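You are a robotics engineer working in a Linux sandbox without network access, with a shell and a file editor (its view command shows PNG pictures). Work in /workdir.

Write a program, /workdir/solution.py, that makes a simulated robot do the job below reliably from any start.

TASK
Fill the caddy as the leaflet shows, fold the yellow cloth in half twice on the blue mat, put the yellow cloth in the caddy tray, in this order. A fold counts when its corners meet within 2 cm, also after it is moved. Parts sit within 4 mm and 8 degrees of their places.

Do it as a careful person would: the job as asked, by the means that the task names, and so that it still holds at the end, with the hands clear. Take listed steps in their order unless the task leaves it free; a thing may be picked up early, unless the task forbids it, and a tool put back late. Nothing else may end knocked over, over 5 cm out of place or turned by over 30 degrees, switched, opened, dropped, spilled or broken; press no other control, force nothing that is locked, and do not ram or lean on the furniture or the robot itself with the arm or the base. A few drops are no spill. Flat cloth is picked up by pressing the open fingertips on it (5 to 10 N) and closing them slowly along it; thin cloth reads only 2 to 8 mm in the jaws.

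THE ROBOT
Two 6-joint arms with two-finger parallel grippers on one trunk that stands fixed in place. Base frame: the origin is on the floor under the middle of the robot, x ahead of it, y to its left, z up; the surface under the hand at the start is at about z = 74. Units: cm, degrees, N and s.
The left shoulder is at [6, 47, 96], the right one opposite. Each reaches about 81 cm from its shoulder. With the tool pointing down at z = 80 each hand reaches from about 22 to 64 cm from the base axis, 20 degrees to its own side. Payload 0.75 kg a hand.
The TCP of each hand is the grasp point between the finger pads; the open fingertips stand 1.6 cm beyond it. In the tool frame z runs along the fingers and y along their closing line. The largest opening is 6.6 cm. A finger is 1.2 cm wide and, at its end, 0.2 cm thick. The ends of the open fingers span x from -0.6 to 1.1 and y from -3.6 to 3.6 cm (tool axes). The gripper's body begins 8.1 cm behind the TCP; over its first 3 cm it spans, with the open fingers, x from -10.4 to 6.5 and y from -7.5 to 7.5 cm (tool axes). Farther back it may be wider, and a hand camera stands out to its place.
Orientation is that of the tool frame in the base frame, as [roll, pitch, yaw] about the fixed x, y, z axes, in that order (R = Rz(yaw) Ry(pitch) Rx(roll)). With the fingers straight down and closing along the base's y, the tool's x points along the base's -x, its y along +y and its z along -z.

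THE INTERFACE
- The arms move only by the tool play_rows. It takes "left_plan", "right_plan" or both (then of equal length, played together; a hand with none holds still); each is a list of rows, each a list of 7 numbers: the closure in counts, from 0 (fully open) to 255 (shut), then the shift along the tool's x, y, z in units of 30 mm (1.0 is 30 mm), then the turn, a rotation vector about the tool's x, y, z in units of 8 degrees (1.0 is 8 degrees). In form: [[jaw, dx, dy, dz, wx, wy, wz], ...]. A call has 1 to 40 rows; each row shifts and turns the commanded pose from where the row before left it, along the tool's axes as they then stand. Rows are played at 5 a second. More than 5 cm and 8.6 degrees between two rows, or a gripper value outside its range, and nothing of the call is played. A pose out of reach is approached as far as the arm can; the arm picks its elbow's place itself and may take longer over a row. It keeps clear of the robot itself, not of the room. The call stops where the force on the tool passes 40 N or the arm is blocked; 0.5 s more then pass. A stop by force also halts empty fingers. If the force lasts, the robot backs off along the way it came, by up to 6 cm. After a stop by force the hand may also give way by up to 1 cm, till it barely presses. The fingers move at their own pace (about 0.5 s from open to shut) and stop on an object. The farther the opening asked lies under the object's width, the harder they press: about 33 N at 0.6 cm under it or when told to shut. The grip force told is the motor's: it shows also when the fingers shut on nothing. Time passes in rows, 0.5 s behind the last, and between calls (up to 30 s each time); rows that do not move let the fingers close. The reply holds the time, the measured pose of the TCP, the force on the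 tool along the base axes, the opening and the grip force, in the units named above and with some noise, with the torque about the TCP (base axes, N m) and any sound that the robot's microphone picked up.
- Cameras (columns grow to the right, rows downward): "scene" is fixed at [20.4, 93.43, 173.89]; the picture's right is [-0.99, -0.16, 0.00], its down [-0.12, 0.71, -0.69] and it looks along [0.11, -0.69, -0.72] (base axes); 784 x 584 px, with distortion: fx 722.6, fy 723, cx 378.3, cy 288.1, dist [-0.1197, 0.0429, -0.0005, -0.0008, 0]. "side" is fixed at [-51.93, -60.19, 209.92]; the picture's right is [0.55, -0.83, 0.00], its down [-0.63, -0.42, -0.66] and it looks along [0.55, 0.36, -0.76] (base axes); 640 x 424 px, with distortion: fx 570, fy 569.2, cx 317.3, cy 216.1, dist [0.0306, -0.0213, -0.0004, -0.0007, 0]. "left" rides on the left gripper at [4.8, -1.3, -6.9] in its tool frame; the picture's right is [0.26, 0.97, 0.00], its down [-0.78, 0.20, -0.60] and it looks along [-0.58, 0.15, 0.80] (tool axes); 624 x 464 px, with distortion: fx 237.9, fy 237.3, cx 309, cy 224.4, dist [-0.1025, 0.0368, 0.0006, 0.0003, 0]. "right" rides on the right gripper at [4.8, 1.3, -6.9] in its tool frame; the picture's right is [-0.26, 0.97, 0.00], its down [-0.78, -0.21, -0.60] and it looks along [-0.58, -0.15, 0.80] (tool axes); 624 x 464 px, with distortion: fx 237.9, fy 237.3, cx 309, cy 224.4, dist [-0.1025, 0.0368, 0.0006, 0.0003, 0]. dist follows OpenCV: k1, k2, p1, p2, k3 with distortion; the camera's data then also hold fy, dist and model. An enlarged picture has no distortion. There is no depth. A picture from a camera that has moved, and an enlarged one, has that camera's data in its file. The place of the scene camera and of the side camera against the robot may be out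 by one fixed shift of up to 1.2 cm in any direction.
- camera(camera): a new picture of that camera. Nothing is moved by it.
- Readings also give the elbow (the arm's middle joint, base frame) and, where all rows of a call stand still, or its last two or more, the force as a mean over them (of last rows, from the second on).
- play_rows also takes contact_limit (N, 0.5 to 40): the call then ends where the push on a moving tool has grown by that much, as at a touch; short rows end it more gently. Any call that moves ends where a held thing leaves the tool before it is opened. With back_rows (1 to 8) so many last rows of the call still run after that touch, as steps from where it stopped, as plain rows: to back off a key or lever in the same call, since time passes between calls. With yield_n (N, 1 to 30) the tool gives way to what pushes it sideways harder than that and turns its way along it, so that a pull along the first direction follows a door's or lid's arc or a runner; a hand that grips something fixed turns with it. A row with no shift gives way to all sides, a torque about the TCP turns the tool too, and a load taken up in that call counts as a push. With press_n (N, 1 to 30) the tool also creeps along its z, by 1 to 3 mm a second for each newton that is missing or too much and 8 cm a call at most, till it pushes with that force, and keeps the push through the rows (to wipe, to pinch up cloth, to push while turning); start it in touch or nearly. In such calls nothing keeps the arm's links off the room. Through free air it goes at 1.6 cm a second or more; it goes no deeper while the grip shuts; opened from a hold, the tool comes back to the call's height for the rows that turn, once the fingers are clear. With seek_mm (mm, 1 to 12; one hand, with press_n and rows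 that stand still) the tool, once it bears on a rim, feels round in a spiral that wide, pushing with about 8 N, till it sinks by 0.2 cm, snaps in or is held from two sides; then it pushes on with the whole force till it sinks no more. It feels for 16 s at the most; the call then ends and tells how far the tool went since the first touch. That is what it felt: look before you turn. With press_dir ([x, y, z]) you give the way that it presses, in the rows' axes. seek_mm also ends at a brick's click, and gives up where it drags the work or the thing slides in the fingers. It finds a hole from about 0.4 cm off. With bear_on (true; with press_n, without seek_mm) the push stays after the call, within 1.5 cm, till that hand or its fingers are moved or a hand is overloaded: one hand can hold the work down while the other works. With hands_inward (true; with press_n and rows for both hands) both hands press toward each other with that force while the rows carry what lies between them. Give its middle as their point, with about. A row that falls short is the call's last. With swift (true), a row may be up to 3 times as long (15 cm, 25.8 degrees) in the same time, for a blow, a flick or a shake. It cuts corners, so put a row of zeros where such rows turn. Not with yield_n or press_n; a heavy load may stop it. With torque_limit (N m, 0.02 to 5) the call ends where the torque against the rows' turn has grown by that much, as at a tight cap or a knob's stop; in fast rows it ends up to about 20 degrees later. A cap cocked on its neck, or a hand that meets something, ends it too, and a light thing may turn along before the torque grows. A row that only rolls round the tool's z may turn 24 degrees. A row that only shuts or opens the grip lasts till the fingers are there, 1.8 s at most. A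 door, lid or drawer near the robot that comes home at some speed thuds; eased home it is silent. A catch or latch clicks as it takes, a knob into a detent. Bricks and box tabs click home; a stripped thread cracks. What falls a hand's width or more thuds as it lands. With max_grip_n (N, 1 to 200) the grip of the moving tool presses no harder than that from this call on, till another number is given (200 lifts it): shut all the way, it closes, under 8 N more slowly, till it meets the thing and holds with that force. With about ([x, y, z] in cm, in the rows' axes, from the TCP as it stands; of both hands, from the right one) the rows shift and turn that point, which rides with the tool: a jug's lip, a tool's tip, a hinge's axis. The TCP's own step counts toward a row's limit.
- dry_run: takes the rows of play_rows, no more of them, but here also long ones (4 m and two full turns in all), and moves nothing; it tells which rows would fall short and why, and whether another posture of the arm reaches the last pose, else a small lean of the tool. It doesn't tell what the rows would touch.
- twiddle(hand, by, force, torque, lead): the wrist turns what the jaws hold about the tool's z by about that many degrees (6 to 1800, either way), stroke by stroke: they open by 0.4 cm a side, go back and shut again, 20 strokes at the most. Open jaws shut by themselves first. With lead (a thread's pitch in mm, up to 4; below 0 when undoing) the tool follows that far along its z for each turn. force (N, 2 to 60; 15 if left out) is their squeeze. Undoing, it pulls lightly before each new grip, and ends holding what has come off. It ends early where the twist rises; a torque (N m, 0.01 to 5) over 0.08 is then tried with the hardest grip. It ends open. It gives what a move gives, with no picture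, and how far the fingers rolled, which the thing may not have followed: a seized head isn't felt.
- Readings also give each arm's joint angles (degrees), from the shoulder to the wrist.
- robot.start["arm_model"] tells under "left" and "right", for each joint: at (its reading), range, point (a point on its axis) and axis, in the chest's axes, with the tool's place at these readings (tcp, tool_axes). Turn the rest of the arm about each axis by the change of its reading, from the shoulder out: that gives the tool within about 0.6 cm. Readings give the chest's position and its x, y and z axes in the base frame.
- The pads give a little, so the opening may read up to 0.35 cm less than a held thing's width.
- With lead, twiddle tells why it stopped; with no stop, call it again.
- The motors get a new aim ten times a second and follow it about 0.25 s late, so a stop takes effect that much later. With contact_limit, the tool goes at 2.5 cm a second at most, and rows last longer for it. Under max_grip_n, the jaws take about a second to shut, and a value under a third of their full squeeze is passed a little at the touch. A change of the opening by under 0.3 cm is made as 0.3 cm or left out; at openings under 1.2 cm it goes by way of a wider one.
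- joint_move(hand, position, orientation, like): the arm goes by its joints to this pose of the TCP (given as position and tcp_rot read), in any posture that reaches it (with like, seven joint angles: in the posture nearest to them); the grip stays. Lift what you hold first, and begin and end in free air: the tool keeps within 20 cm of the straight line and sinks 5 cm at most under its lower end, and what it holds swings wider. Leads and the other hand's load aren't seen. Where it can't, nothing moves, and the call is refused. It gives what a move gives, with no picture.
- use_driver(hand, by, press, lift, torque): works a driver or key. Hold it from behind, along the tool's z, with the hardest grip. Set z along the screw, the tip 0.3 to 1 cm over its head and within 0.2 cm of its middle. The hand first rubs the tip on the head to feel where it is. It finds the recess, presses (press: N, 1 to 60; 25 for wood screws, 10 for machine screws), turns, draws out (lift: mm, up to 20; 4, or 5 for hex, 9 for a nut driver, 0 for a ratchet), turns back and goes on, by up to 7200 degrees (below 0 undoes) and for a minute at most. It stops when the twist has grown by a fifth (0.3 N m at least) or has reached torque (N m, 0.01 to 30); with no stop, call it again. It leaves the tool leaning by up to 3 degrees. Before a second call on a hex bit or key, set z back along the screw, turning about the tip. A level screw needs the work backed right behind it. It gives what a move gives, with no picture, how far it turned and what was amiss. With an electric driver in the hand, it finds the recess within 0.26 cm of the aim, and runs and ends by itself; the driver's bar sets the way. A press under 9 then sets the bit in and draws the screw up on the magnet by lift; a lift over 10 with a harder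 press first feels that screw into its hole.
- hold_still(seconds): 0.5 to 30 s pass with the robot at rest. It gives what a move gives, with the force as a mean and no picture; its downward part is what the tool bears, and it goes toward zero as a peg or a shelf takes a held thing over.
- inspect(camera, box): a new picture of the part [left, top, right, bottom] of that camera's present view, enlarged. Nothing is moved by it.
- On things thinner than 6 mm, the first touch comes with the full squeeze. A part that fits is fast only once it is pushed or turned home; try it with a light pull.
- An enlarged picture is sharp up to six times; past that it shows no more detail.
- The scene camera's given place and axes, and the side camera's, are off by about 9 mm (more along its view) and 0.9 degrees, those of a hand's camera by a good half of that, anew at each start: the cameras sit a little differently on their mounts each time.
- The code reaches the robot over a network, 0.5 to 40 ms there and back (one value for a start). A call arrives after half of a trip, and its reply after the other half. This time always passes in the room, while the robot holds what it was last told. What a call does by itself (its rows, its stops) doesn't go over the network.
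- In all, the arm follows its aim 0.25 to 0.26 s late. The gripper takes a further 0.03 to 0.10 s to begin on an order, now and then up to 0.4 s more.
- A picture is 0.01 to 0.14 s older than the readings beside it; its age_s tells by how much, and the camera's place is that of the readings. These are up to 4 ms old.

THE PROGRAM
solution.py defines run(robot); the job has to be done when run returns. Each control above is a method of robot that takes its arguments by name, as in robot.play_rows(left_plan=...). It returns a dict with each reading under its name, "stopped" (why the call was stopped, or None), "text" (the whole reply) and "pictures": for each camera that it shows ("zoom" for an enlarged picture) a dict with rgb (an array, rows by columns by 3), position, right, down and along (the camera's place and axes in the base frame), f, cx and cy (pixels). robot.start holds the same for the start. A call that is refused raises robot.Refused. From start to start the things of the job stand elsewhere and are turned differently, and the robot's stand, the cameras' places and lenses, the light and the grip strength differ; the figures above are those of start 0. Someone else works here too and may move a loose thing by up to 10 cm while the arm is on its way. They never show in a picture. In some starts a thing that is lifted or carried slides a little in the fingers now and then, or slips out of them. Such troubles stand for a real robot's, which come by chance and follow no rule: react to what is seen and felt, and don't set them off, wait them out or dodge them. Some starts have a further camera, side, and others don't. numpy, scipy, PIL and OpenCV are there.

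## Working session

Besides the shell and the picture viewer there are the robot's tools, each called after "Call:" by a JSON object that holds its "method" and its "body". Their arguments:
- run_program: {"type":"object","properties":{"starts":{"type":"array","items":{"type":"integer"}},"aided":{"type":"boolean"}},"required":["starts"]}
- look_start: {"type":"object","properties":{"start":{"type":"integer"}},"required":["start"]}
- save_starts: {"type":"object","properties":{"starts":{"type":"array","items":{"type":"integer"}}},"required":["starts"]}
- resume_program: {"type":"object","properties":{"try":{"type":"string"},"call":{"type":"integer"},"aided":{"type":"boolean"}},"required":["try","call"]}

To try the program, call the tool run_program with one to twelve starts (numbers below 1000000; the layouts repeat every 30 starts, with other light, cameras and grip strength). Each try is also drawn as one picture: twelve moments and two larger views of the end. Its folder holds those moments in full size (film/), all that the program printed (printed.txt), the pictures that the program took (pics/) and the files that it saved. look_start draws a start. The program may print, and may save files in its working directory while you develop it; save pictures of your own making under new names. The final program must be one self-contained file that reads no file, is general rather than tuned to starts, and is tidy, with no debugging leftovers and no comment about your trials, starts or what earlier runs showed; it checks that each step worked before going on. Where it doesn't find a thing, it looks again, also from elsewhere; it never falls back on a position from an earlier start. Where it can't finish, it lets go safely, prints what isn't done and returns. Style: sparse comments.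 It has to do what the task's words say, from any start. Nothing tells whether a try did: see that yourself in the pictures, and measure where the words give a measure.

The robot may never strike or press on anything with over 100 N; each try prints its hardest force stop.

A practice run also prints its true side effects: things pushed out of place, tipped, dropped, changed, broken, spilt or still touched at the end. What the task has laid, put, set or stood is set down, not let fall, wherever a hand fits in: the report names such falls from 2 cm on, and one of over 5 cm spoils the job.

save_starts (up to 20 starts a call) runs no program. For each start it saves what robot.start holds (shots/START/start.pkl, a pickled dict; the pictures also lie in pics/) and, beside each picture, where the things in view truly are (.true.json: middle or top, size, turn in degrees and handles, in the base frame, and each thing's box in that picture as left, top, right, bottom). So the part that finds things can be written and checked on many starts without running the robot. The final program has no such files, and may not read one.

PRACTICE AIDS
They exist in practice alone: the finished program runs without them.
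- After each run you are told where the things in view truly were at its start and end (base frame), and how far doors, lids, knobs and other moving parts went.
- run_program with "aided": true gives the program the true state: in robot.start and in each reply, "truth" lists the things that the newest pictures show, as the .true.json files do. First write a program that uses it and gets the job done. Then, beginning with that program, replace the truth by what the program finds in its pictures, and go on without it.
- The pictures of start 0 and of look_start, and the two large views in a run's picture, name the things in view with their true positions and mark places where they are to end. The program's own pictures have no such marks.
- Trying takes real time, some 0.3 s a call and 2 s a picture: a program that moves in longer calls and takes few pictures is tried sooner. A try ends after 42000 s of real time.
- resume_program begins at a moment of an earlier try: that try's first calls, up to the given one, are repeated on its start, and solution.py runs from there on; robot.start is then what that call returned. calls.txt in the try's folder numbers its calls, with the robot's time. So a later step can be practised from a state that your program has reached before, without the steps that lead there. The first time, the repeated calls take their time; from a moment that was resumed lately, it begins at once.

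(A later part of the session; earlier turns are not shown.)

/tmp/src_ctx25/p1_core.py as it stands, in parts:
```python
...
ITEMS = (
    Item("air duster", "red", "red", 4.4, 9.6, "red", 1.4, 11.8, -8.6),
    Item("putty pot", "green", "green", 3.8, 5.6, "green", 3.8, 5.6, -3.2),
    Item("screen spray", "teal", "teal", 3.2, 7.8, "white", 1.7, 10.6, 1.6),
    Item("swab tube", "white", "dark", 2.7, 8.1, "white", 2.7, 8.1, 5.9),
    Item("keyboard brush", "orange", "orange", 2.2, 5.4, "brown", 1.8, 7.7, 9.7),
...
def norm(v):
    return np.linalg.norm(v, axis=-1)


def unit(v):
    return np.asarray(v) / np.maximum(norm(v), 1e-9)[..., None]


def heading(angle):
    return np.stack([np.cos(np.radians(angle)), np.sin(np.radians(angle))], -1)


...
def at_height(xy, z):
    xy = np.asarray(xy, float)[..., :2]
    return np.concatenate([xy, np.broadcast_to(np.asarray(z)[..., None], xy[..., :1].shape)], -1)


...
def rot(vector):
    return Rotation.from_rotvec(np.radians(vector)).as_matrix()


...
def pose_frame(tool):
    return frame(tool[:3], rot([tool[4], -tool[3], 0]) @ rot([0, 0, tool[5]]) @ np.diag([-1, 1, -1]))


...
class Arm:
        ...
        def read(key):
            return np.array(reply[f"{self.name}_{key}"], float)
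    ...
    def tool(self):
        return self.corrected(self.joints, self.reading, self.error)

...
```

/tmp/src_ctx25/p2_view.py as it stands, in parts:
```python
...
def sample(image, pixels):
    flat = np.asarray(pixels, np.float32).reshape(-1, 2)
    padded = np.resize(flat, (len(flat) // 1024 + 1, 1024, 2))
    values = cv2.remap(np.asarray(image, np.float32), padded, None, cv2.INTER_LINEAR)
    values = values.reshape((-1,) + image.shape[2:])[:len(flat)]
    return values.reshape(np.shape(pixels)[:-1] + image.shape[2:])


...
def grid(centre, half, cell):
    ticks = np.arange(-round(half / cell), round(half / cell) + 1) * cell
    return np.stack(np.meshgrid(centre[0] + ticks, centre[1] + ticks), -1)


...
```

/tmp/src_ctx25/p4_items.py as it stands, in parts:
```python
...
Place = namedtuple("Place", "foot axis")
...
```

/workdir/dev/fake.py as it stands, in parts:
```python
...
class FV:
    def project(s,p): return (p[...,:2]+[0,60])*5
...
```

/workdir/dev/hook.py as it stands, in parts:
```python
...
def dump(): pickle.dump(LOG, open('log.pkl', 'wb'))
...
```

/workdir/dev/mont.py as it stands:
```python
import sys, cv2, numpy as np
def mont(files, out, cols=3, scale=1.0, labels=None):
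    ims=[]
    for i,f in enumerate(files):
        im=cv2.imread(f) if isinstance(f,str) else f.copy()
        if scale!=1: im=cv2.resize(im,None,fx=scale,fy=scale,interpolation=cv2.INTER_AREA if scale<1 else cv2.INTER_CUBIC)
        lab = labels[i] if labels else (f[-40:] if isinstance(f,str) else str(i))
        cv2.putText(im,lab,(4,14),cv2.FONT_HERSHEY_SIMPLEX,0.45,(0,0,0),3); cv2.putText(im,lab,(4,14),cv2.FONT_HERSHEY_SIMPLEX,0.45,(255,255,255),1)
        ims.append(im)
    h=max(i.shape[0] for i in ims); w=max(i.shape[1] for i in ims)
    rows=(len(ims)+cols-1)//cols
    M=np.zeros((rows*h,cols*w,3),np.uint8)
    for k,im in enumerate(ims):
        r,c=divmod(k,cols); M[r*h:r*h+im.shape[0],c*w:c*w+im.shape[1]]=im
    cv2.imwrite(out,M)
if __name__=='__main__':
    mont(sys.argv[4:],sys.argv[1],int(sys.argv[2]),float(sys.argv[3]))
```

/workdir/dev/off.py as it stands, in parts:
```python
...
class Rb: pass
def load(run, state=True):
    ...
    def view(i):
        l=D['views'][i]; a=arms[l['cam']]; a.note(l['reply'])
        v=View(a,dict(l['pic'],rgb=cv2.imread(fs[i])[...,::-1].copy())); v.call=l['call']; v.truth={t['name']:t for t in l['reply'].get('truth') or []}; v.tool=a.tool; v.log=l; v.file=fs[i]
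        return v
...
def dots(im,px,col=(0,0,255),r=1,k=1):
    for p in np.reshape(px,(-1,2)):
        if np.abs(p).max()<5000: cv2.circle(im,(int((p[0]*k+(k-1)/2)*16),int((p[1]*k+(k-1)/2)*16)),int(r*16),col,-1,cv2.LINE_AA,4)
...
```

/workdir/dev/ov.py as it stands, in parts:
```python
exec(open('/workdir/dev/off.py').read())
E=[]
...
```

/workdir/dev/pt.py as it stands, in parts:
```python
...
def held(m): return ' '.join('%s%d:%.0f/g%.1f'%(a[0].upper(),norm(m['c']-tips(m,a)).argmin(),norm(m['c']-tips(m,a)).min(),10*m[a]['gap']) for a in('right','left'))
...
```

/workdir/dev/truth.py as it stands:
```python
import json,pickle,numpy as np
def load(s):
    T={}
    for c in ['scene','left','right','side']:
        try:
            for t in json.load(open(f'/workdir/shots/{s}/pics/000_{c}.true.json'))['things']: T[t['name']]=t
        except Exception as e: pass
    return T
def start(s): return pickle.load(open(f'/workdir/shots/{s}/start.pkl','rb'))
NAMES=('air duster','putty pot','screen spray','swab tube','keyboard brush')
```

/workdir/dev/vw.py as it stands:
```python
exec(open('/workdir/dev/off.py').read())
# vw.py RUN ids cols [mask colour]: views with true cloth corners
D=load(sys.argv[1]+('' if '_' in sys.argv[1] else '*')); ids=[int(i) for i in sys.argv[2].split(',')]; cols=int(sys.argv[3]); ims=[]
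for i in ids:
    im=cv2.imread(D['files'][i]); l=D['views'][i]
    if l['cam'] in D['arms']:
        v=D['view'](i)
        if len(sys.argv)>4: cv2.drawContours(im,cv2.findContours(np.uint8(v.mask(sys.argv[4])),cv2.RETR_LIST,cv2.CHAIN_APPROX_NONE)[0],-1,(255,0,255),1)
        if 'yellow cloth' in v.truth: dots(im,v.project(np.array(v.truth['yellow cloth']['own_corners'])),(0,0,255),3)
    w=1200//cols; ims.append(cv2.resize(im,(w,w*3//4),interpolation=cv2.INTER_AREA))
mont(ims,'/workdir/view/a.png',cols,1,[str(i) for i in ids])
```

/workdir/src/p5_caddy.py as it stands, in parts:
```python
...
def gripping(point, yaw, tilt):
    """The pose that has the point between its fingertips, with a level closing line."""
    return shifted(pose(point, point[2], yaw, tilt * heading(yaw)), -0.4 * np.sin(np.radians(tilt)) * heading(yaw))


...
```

```bash
cd /workdir && awk '/^\[50 /,/^\[130 /' runs/140_start182/log.txt | tr -d ' \n' | sed 's/\[\([0-9]*\)\]MARK/\n/g; s/array//g' | cut -c1-330; python3 - <<'E'
import pickle
D=pickle.load(open('/workdir/runs/140_start182/log.pkl','rb')); print([(m['tag'],m['view']) for m in D['marks'] if m['tag'] in('overview','dipped')][:12]); print(D['state']['R'].round(1))
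E
```

```text
overview6.606.60{'fits':3,'moved':([-0.02,-0.,-0.04])}
identify6.606.60{'item':'airduster','kind':'S','place':([25.97,-6.61,74.,0.,0.,1.]),'true':([24.9,-6.6,79.9,0.])}
plan6.606.60{'item':'airduster','hand':'right','tilt':16,'room':0.79,'steepest':60}
carry6.604.29{'lift':4,'detour':(0,0)}
dipped6.604.29{'trace':([[0.4,-0.04,0.2],[0.07,0.11,0.27],[0.06,-0.02,-0.13],[-0.15,-0.04,-0.08],[-0.22,-0.03,-0.09],[-0.37,-0.06,-0.07],[-0.5,-0.04,-0.1],[-0.68,-0.1,-0.06],[-0.85,-0.1,-0.08]]),'true':([53.6,-7.4,83.,15.])}
seated6.604.29{'trace':([],dtype=float64)}
dipped6.604.29{'trace':([[0.55,0.09,-0.34],[0.56,0.09,-0.35],[0.27,0.1,-0.42],[-0.03,0.24,-0.5],[-0.17,0.24,-0.54],[-0.35,0.3,-0.57],[-0.43,0.35,-0.6],[-0.65,0.32,-0.69]]),'true':([53.5,-6.9,82.4,19.])}
seated6.604.29{'trace':([[-0.51,0.41,-0.64],[-0.44,0.37,-0.6],[-0.38,0.44,-0.62],[-0.35,0.32,-0.64],[-0.39,0.29,-0.62],[-0.56,0.17,-0.77],[-1.04,0.51,-2.47]])}
overview6.606.58{'fits':3,'moved':([0.48,1.01,0.45])}
identify6.606.58{'item':'airduster','kind':'?','place':([0.,0.,0.,0.,0.,0.]),'true':([53.5,-6.7,81.5,29.])}
overview6.606.58{'fits':3,'moved':([0.01,-0.01,-0.02])}
identify6.606.58{'item':'airduster','kind':'S','place':([53.69,-7.66,74.4,0.,0.,1.]),'true':([53.5,-6.7,81.5,29.])}
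plan6.606.58{'item':'airduster','hand':'right','tilt':20,'room':0.7999999999999999,'steepest':60}
carry6.604.02{'lift':4,'detour':(0,0)}
dipped6.604.00{'trace':([[0.44,-0.05,0.49],[0.25,0.08,0.32],[-0.18,-0.02,-0.46],[-0.44,0.07,-0.86]]),'true':([55.3,-5.1,83.6,41.])}
seated6.603.94{'trace':([[-0.49,0.07,-1.25],[-0.32,-0.01,-0.87],[-0.6,0.13,-1.41],[-0.23,0.11,-1.4],[-0.24,0.04,-1.29],[-0.28,0.04,-1.3],[-1.07,0.04,-3.01]])}
overview6.606.60{'fits':3,'moved':([0.86,0.98,-0.65])}
[('overview', 23), ('dipped', 25), ('dipped', 26), ('overview', 29), ('overview', 32), ('dipped', 34), ('overview', 37), ('overview', 40), ('dipped', 42), ('overview', 45), ('overview', 48), ('dipped', 50)]
[-0.2 -0.3 -0.1  0.8 -3.7  0.8 -0.2 -0.2  0.1 -0.1  0.4 -0.2 -0.   0.1
  0.3 -0.3 -0.6]
```

```bash
cd /workdir && python3 dev/vw.py 140_start182 25,26,34,35,36,37,42,50,28 3
```

```text
(no output)
```

View /workdir/view/a.png

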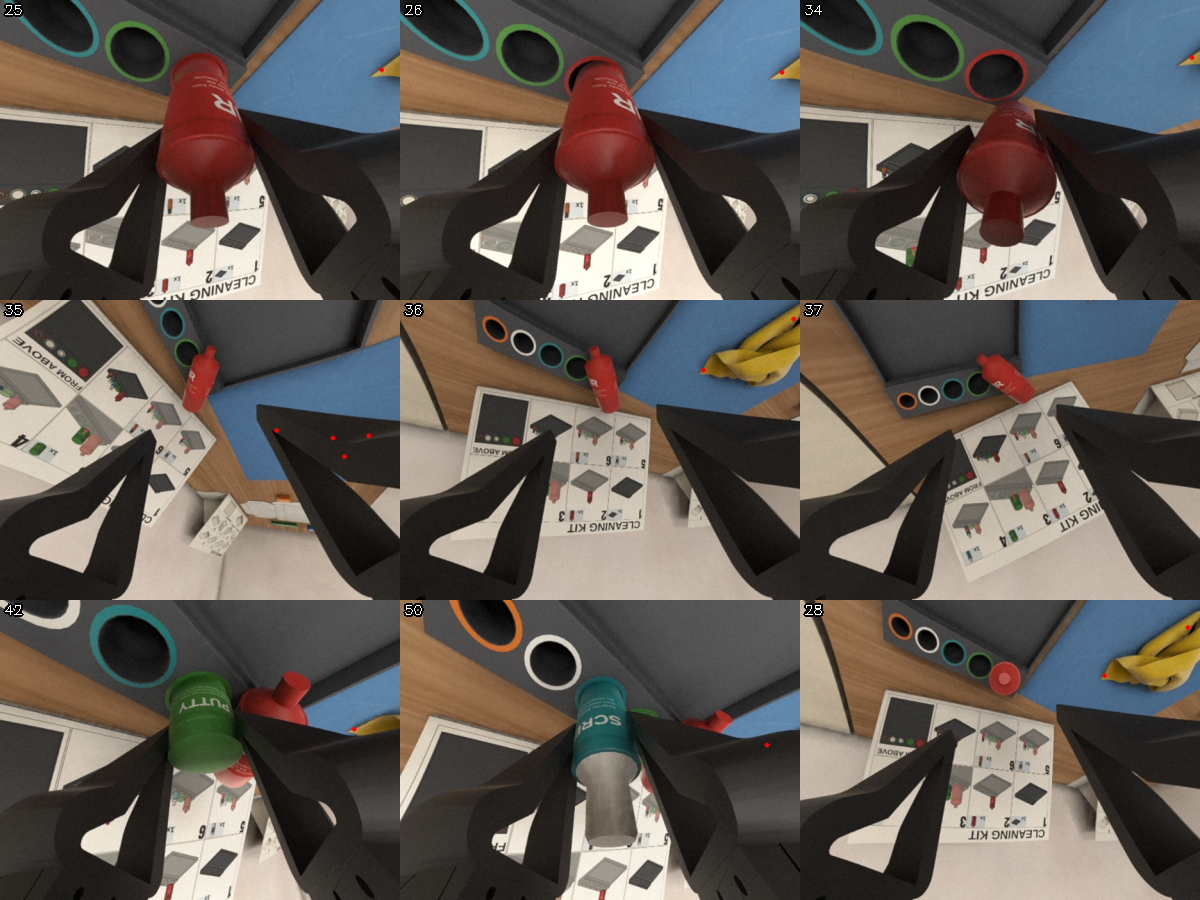

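```bash
cd /workdir && cat > dev/hd.py <<'E'
exec(open('/workdir/dev/off.py').read())
# collect pictures of held items -> /tmp/held.pkl
out=[]
for r in sys.argv[1:]:
  for run in sorted(glob.glob('/workdir/runs/%s_start*'%r)):
    try: D=load(run.split('/')[-1])
    except Exception: continue
    for m in D['marks']:
        if m['tag']=='plan': p=m; n=0
        if m['tag']=='dipped':
            v=D['view'](m['view']); item=[i for i in ITEMS if i.name==p['item']][0]; v.raw=None; v.log=None
            inv=np.linalg.inv(pose_frame(gripping(np.array([0,0,max(4.6,item.shoulder-1.8)]),0,p['tilt'])))
            out.append(dict(name='%s.%s.%d'%(r,run.split('_start')[-1],m['view']),n=n,view=v,item=item,held=Place(inv[:3,3],inv[:3,2]),true=m['true'],tilt=p['tilt'],z=m['trace'][-1,2])); n+=1
pickle.dump(out,open('/tmp/held.pkl','wb')); print(len(out))
E
python3 dev/hd.py 132 135 136 138 140; cat > dev/hf.py <<'E'
exec(open('/workdir/dev/off.py').read())
S=pickle.load(open('/tmp/held.pkl','rb'))
def outline_marks(item, eye):
    """Points on the item's outline as seen from the eye, which is on its x side, with their outward directions."""
    body, cap = item.width / 2, item.cap_width / 2
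    flank = np.degrees(np.arccos(min(body / eye, 0.9)))
    marks = [(body, side * flank, z) for side in (-1, 1) for z in np.linspace(1.2, item.shoulder, 10)]
    marks += [(cap, a, item.height) for a in np.linspace(flank, 360 - flank, 14)]
    marks += [(body, a, item.shoulder) for a in np.linspace(flank, 360 - flank, 14)]
    marks += [(body, a, 0) for a in np.linspace(-flank, flank, 10)]
    radius, angle, z = np.transpose(marks)
    return at_height(radius[:, None] * heading(angle), z), at_height(heading(angle), 0)
def fit(view,tool,item,held):
    shades, camera = np.sqrt(view.rgb), np.linalg.inv(tool) @ view.frame
    best=np.zeros(3)
    def place(turn,x,z):
        R=rot([0,turn,0]); p=np.array([0,0,.8]); return p+R@(held.foot-p)+np.stack([x,0*x,z],-1), R@held.axis
    for turns,half,cell,gap in (np.arange(-40,41,4),1.2,.2,.15),(np.arange(-6,6.1,1),.3,.06,.06):
        opts=[]; x,z=grid(best[1:],half,cell).reshape(-1,2).T
        for turn in best[0]+turns:
            feet,axis=place(turn,x,z); aside=np.cross(axis,camera[:3,3]-feet.mean(0))
            axes=np.array([np.cross(unit(aside),axis),unit(aside),axis]); pts,nor=outline_marks(item,norm(aside))
            a,b=(sample(shades,view.project(feet[:,None]+(pts+g*nor)@axes,camera)) for g in (-gap,gap))
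            sc=np.sqrt(np.minimum(norm(a-b),5)).mean(1)-.05*(x*x+z*z)-(turn/150)**2; k=sc.argmax(); opts.append((sc[k],np.array([turn,x[k],z[k]]),feet[k]+pts@axes))
        s,best,pts=max(opts,key=first)
    return best,s,place(*best),view.project(pts,camera)
R=[];ims=[];lab=[]
ids=range(len(S)) if len(sys.argv)<2 else map(int,sys.argv[1].split(','))
for k in ids:
    s=S[k]; v=s['view']; v.raw=cv2.GaussianBlur(np.float32(cv2.imread(v.file)[...,::-1]),(0,0),.7)
    b,sc,(foot,axis),px=fit(v,v.tool,s['item'],s['held']); v.raw=None
    tl=lambda a:np.degrees(np.arccos((v.tool[:3,:3]@a)[2])); cz=lambda f,a:(v.tool@[*(f+a*s['item'].height/2),1])[2]
    R.append((k,ITEMS.index(s['item']),s['true'][3],tl(s['held'].axis),tl(axis),cz(*s['held'])-s['true'][2],cz(foot,axis)-s['true'][2],*b,sc,s['tilt'],s['n'],s['z']))
    if len(sys.argv)>1: im=cv2.imread(v.file); dots(im,px,(0,255,255),1.5); ims.append(im[40:400,162:462]); lab.append('%d t%d f%d'%(k,R[-1][2],R[-1][4]))
R=np.array(R); pickle.dump(R,open('/tmp/R.pkl','wb'))
if ims: mont(ims,'/workdir/view/a.png',5,.8,lab)
else:
  for i in range(5):
    r=R[R[:,1]==i]; print(ITEMS[i].name,len(r),'nom',np.percentile(r[:,3]-r[:,2],(5,50,95)),'fit',np.percentile(r[:,4]-r[:,2],(5,25,50,75,95)),'z',np.percentile(r[:,5],(5,50,95)),np.percentile(r[:,6],(5,50,95)),np.median(r[:,7:10],0))
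  print(R[np.abs(R[:,2]-R[:,3])>5][:,[0,1,2,3,4,7,10]].round(1).tolist())
E
time python3 dev/hf.py; python3 dev/hf.py 70,71,72,73,74,140,141,142,143,144
```

```text
326
air duster 68 nom [-5.56 -0.28  1.48] fit [-1.27  0.12  1.2   2.71  5.4 ] z [-0.26 -0.02  0.44] [-0.2  -0.01  0.08] [-2.    0.08 -0.06]
putty pot 62 nom [-0.84  0.04  1.93] fit [-2.03  0.87  2.16  9.33 29.7 ] z [-0.2  -0.04  0.19] [-0.28 -0.07  0.31] [-2.    0.02  0.02]
screen spray 66 nom [-1.11  0.04  3.74] fit [-1.95  0.11  1.89  5.44 13.51] z [-0.21 -0.02  0.33] [-0.13  0.01  0.36] [-1.   -0.07 -0.03]
swab tube 60 nom [-3.98 -0.05  1.13] fit [-2.75 -0.7   0.97  4.84 30.28] z [-0.21 -0.01  0.19] [-0.21 -0.07  0.61] [-2.    0.01  0.  ]
keyboard brush 70 nom [-11.29   0.02   1.08] fit [-0.92  1.    3.01  7.42 31.37] z [-0.2   0.05  2.25] [-0.12 -0.02  2.17] [-3.    0.02  0.  ]
[[42.0, 4.0, 27.0, 9.0, 45.0, -36.0, 1.1], [43.0, 4.0, 82.0, 9.1, 6.1, 3.0, 1.1], [44.0, 4.0, 23.0, 8.9, 35.9, -27.0, 1.2], [70.0, 4.0, 15.0, 9.1, 20.1, -11.0, 1.4], [71.0, 4.0, 41.0, 9.0, 44.0, -35.0, 1.5], [76.0, 3.0, 19.0, 9.2, 16.2, -7.0, 1.6], [207.0, 2.0, 0.0, 9.1, 0.1, 9.0, 1.1], [234.0, 2.0, 1.0, 9.0, 5.0, 4.0, 1.3], [235.0, 2.0, 1.0, 8.5, 4.5, 4.0, 1.2], [263.0, 3.0, 23.0, 9.1, 23.1, -14.0, 1.8], [271.0, 0.0, 15.0, 9.0, 13.0, -4.0, 1.4], [272.0, 0.0, 19.0, 9.2, 18.2, -9.0, 1.7], [273.0, 0.0, 41.0, 8.7, 43.7, -35.0, 1.4], [277.0, 4.0, 17.0, 9.1, 17.1, -8.0, 1.5], [297.0, 3.0, 18.0, 9.4, 15.4, -6.0, 1.7], [305.0, 0.0, 19.0, 9.1, 20.1, -11.0, 1.3]]
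real	0m16.238s
user	0m15.969s
sys	0m0.472s
```

View /workdir/view/a.png

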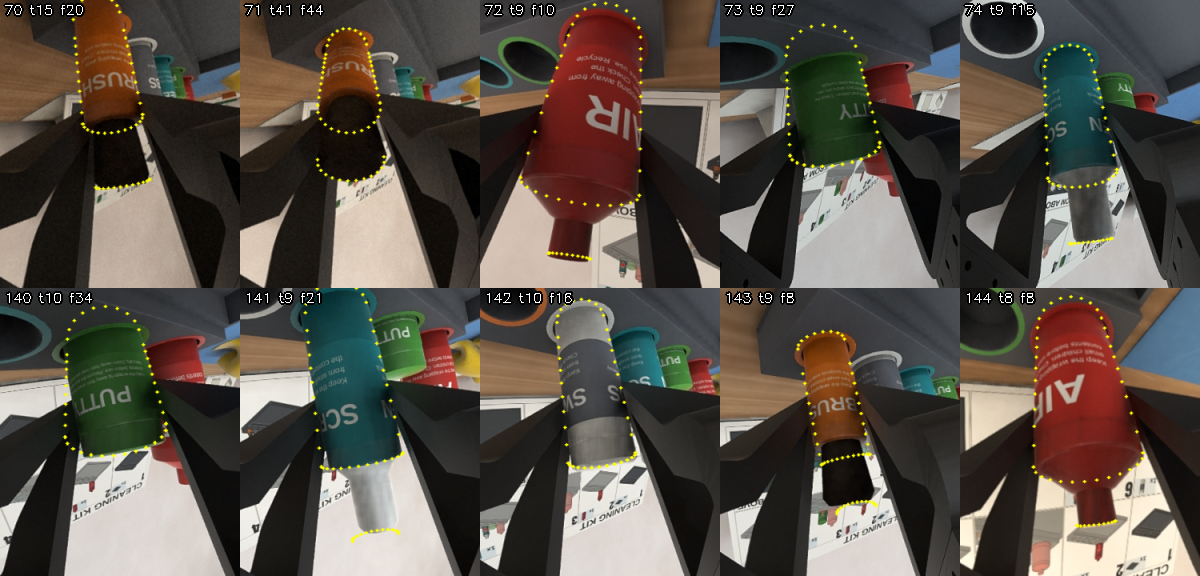

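```bash
cd /workdir && cp -r src /tmp/src_ctx26 && cat src/p5_caddy.py
```

```text
# ---------------------------------------------------------------- filling the caddy

def gripping(point, yaw, tilt):
    """The pose that has the point between its fingertips, with a level closing line."""
    return shifted(pose(point, point[2], yaw, tilt * heading(yaw)), -0.4 * np.sin(np.radians(tilt)) * heading(yaw))


def grips(arm, item, place, tilt):
    """The poses that hold the item at this place with the fingers tilted so far from its axis."""
    point = place.foot + max(4.6, item.shoulder - 1.8) * place.axis
    if place.axis[2]:
        turns = sorted(range(-140, 141, 10), key=abs) if abs(tilt) < 70 else ()
        return [gripping(point, bearing(arm.outward(point)) + turn, tilt) for turn in turns]
    side = 1 if tilt > 0 else -1
    cos, sin = heading(tilt - 90 * side)
    if cos < 0.69:
        return []
    tool = gripping(point, bearing(side * place.axis), tilt - 90 * side)
    return [arm.unwound(backed(tool, max(TIP - (item.width / 2 - 0.25 - 0.6 * abs(sin)) / cos, 0)))]


def footed(tool, foot, point):
    """The pose, moved so that the held item's foot is at the point."""
    return np.r_[point - pose_frame(tool)[:3, :3] @ foot, tool[3:]]


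Grasp = namedtuple("Grasp", "room arm tilt take")


class Filling:
    def __init__(self, table):
        self.table, self.left, self.right, self.places = table, table.left, table.right, table.places

    def in_well(self, views, item):
        """An empty well looks black."""
        foot = self.table.well(item).foot
        light = np.median([sample(view.rgb.max(-1), view.project(at_height(grid(foot, 0.6, 0.3), RIM))) for view in views])
        return light > 45 and find_standing(views, item, at_height(grid(foot, 0.8, 0.4).reshape(-1, 2), FLOOR))[0] > 0.45

    def identify(self, views, item, near):
        well, spots = self.table.well(item), self.table.ground(near, 22)
        if norm(near - well.foot[:2]) < 15 and self.in_well(views, item):
            mark('identify', None, item=item.name, kind='W', place=np.r_[well], true=where(item))  # dev
            return well
        options = [(sure * sharpness(views, item, place) / (5 + place.axis[2]), place)
                   for sure, place in (find_standing(views, item, spots), find_lying(views, item, spots)) if sure > 0.3]
        place = max(options, key=first)[1] if options else None
        mark('identify', None, item=item.name, kind='?' if place is None else 'S' if place.axis[2] else 'L', place=np.r_[place] if place else np.zeros(6), true=where(item))  # dev
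        return place

    def locate(self, item):
        """Look for the item where it was last, then all round the caddy."""
        last = [self.places[item].foot[:2]] if item in self.places else []
        for near in last + list(placed(self.table.caddy, [(0, -14), (20, -10), (0, 10), (-22, -8)])):
            arm = self.right if norm(near - self.right.shoulder[:2]) < norm(near - self.left.shoulder[:2]) + 10 else self.left
            place = self.identify(self.table.overview(arm, near), item, near)
            if place is not None:
                self.places[item] = place
                return place
        raise Trouble(f"the {item.name} was not found")

    def best_grip(self, arm, item, places, tilt, spare=0.5, wanted=0.9):
        """The room that the best pose for one of these places leaves, with the pose and the place."""
        hand, best = hand_points(min(item.width + spare, arm.OPEN)), (-9, None, None)
        for place in places:
            for rank, tool in enumerate(grips(arm, item, place, tilt)):
                if best[0] < wanted - rank / 120 and arm.stretch(tool) < 59.8:
                    path = [backed(tool, distance) for distance in (0, 3, 6, 10)]
                    if arm.reaches(tool, 59.8) and arm.reaches(path[-1], 59.8):
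                        room = min(wanted, *(self.table.room(arm, p, hand, item) for p in path))
                        best = max(best, (room - rank / 120, tool, place), key=first)
        return best

    def plan(self, item, targets, steepest, least):
        source = self.places[item]
        best = Grasp(-0.65, None, 0, None)
        for tilt in sorted(range(0 if source.axis[2] else -steepest, steepest + 1, 4), key=abs):
            for arm in (self.right, self.left):
                if best.room < 0.9 - abs(tilt) / 200 and grips(arm, item, source, tilt):
                    room = self.best_grip(arm, item, targets, tilt)[0]
                    if room - abs(tilt) / 200 > best.room:
                        spare, take, _ = self.best_grip(arm, item, [source], tilt, 2.0, 1.5)
                        if spare > least:
                            best = max(best, Grasp(min(room, 0.6 * spare) - abs(tilt) / 200, arm, tilt, take), key=first)
        return best if best.arm else None

    def in_tray(self, item, turns=()):
        """Places in the tray where the item can wait for a better grip: upright, or lying so turned from the arm."""
        others = [foot + other.height / 2 * axis for other, (foot, axis) in self.places.items() if other is not item]
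        spots = [spot for spot in placed(self.table.caddy, [(3.5, -5, FLOOR), (-3.5, -5, FLOOR), (3.5, 0, FLOOR)])
                 if all(norm(spot - other) > 8 for other in others)]
        axes = at_height(heading(bearing(self.right.outward(self.table.caddy)) + np.array(turns)), 0)
        return ([Place(spot + item.width / 2 * UP - item.height / 2 * axis, axis) for axis in axes for spot in spots]
                or [Place(spot, UP) for spot in spots])

    def pick(self, item, grasp):
        """Gives the item's place in the tool's axes."""
        arm, tool, (foot, axis) = grasp.arm, grasp.take, self.places[item]
        park(self.left if arm is self.right else self.right)
        arm.opening = arm.OPEN
        travel(arm, backed(tool, 10))
        view, spots = look(arm), foot + 0.9 * item.shoulder * axis + at_height(grid((0, 0), 0.8, 0.4), 0)
        if sample(view.mask(item.colour) | view.mask(item.cap), view.project(spots)).mean() < 0.1:
            raise Trouble(f"the {item.name} is no longer where it was")
        arm.opening = min(item.width + 2.0, arm.OPEN)
        if arm.move(backed(tool, 7), backed(tool, 1), step=2.5, wait=1):
            raise Trouble(f"the way to the {item.name} is blocked")
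        arm.settle(tool, 0.15, 5 if axis[2] else 2, height=0.3)
        inverse = np.linalg.inv(arm.tool)
        arm.jaws(item.width - 0.2, rows=5, wait=1)
        arm.jaws(0)
        self.check_grip(item, arm)
        return Place((inverse @ [*foot, 1])[:3] * [1, 0, 1], inverse[:3, :3] @ axis)

    def check_grip(self, item, arm, stopped=None):
        if stopped or abs(arm.gap - item.width) > 0.6:
            raise Trouble(f"the {item.name} is not firmly in the hand")

    def carry(self, item, arm, held, tool):
        """Take the item to a pose by the lowest way that has room, going round the others if need be."""
        axes = [np.cross((0, 1, 0), held.axis), (0, 1, 0), held.axis]
        rims = [held.foot + at_height(item.width / 2 * heading(np.arange(0, 360, 45)), z) @ axes for z in (0, 3)]
        hand, start, tool = np.concatenate([hand_points(item.width), *rims]), arm.pose, arm.unwound(tool)
        detours = [(0, 0), *(size * heading(way) for size in (5, 9) for way in (0, 30, -30, 60, -60, 90, -90))]
        for lift, detour in product(range(4, 20, 2), detours):
            top = max(start[2] + lift, tool[2])
            stops = raised(start, top), raised(shifted(start, detour), top), raised(tool, top)
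            path = arm.leg(*stops[:2], 5)[1:] + arm.leg(*stops[1:], 23)
            if all(self.table.room(arm, p, hand, item) > 1.3 for p in path) and arm.reaches(stops[1], 60.3):
                break
        mark('carry', None, lift=lift, detour=detour)  # dev
        stopped = arm.move(*stops, tool, step=2.5, wait=1)
        self.places[item] = Place(at_height(arm.pose, TABLE), UP)
        self.check_grip(item, arm, stopped)

    def seat(self, item, grasp, held):
        """Dip the tipped item's low edge into the well, draw it against the wall, right it and push it down."""
        arm = grasp.arm
        _, tool, well = self.best_grip(arm, item, [self.table.well(item)], grasp.tilt)
        mouth = np.r_[well.foot[:2], tool[5]]

        def over(forward, aside, z, tip=9):
            return footed(gripping(well.foot, tool[5], grasp.tilt + tip), held.foot, placed(mouth, [forward, aside, RIM + z]))

        def foot():
            point = arm.tool @ [*held.foot, 1]
            return np.r_[local(mouth, point), point[2] - RIM]

        self.carry(item, arm, held, over(0, 0, 1.8, 5))
        for forward, aside in ((0.35, 0), (0.6, 0.3), (0.6, -0.3)):
            arm.settle(over(forward, aside, 0.9), 0.12, 5, held.foot, 0.3)
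            arm.move(over(forward - 0.2, aside, -0.6), step=0.3)
            trace = []  # dev
            for count in range(9):
                trace.append(foot())  # dev
                if foot()[2] < -0.6 or foot()[0] < -0.8:
                    break
                arm.move(over(foot()[0] - 0.22, aside + 0.1 * (-1) ** count, foot()[2] - 0.13), wait=1)
            self.check_grip(item, arm)
            mark('dipped', arm, trace=np.array(trace), true=where(item))  # dev
            wall = max(foot()[0], -0.5)
            for tip in (9, 8, 6, 4, 2, 2, 2):
                _, y, z = foot()
                if -2.3 < z < -0.4:
                    arm.move(over(wall * (z > -1.5) - 0.1, y, z - 0.5, tip), step=0.25, wait=1)
                    trace.append(foot())  # dev
            mark('seated', None, trace=np.array(trace[count + 1:]))  # dev
            if foot()[2] < -1.3:
                return self.let_go(item, arm, well, 0.5)
        raise Trouble(f"the {item.name} does not go into its well")

    def set_down(self, item, grasp, held, places):
        arm = grasp.arm
        _, tool, place = self.best_grip(arm, item, places, grasp.tilt)
        if tool is None:
            raise Trouble(f"there is no place for the {item.name}")
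        self.carry(item, arm, held, footed(tool, held.foot, place.foot + 3.5 * UP))
        arm.move(shifted(arm.pose, z=-2), step=1)
        arm.press([arm.row()] * 8, 2)
        self.let_go(item, arm, place, 1.5)

    def let_go(self, item, arm, place, spare):
        self.places[item] = place
        arm.jaws(item.width + spare, rows=4)
        arm.move(backed(arm.pose, 10), step=2.5)

    def fetch(self, item):
        """Take the item to its well or, if no grip does for that, to the tray."""
        aims = [([self.table.well(item)], 60), (self.in_tray(item), 68),
                (self.in_tray(item, (150, -150, 120, -120)), 132), (self.in_tray(item, (80, -80, 40, -40)), 132)]
        for least, (targets, steepest) in [*product([0.8], aims[:2]), *product([-0.8], aims)]:
            if grasp := self.plan(item, targets, steepest, least):
                break
        else:
            raise Trouble(f"the {item.name} is out of reach")
        mark('plan', None, item=item.name, hand=grasp.arm.name, tilt=grasp.tilt, room=grasp.room, steepest=steepest)  # dev
        arm, held = grasp.arm, None
        try:
            held = self.pick(item, grasp)
            if steepest == 60:
                self.seat(item, grasp, held)
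            else:
                self.set_down(item, grasp, held, targets)
        except Trouble as trouble:
            mark('trouble', None, why=str(trouble), gap=arm.gap)  # dev
            with suppress(Trouble):
                if held and abs(arm.gap - item.width) < 0.6:
                    return self.set_down(item, grasp, held, self.in_tray(item) + self.in_tray(item, range(0, 360, 45)))
            if held and arm.gap > 0.5:
                arm.press([arm.row()] * 25, 2)
            self.let_go(item, arm, self.places[item], 1.5)

    def draw_caddy(self):
        """Draw the caddy nearer if the farthest well is at the end of the arms' reach."""
        item, well = ITEMS[0], self.table.well(ITEMS[0]).foot
        way = -self.right.outward(well)
        for distance, arm, tilt in product(np.arange(0, 9, 0.5), (self.right, self.left), range(12, 53, 8)):
            if self.best_grip(arm, item, [Place(well + at_height(distance * way, 0), UP)], tilt)[0] > 0:
                return self.table.shift_caddy((distance + 0.5) * way) if distance else None

    def fill(self):
        self.draw_caddy()
        for item in ITEMS:
            for _ in range(12):
                if norm(self.locate(item).foot - self.table.well(item).foot) < 0.1:
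                    break
                with suppress(Trouble):
                    self.fetch(item)
            else:
                raise Trouble(f"the {item.name} is not in its well")

    def check(self):
        views = self.table.overview(self.right, self.table.caddy[:2])
        for item in ITEMS:
            if not self.in_well(views, item):
                raise Trouble(f"the {item.name} is no longer in its well")
```

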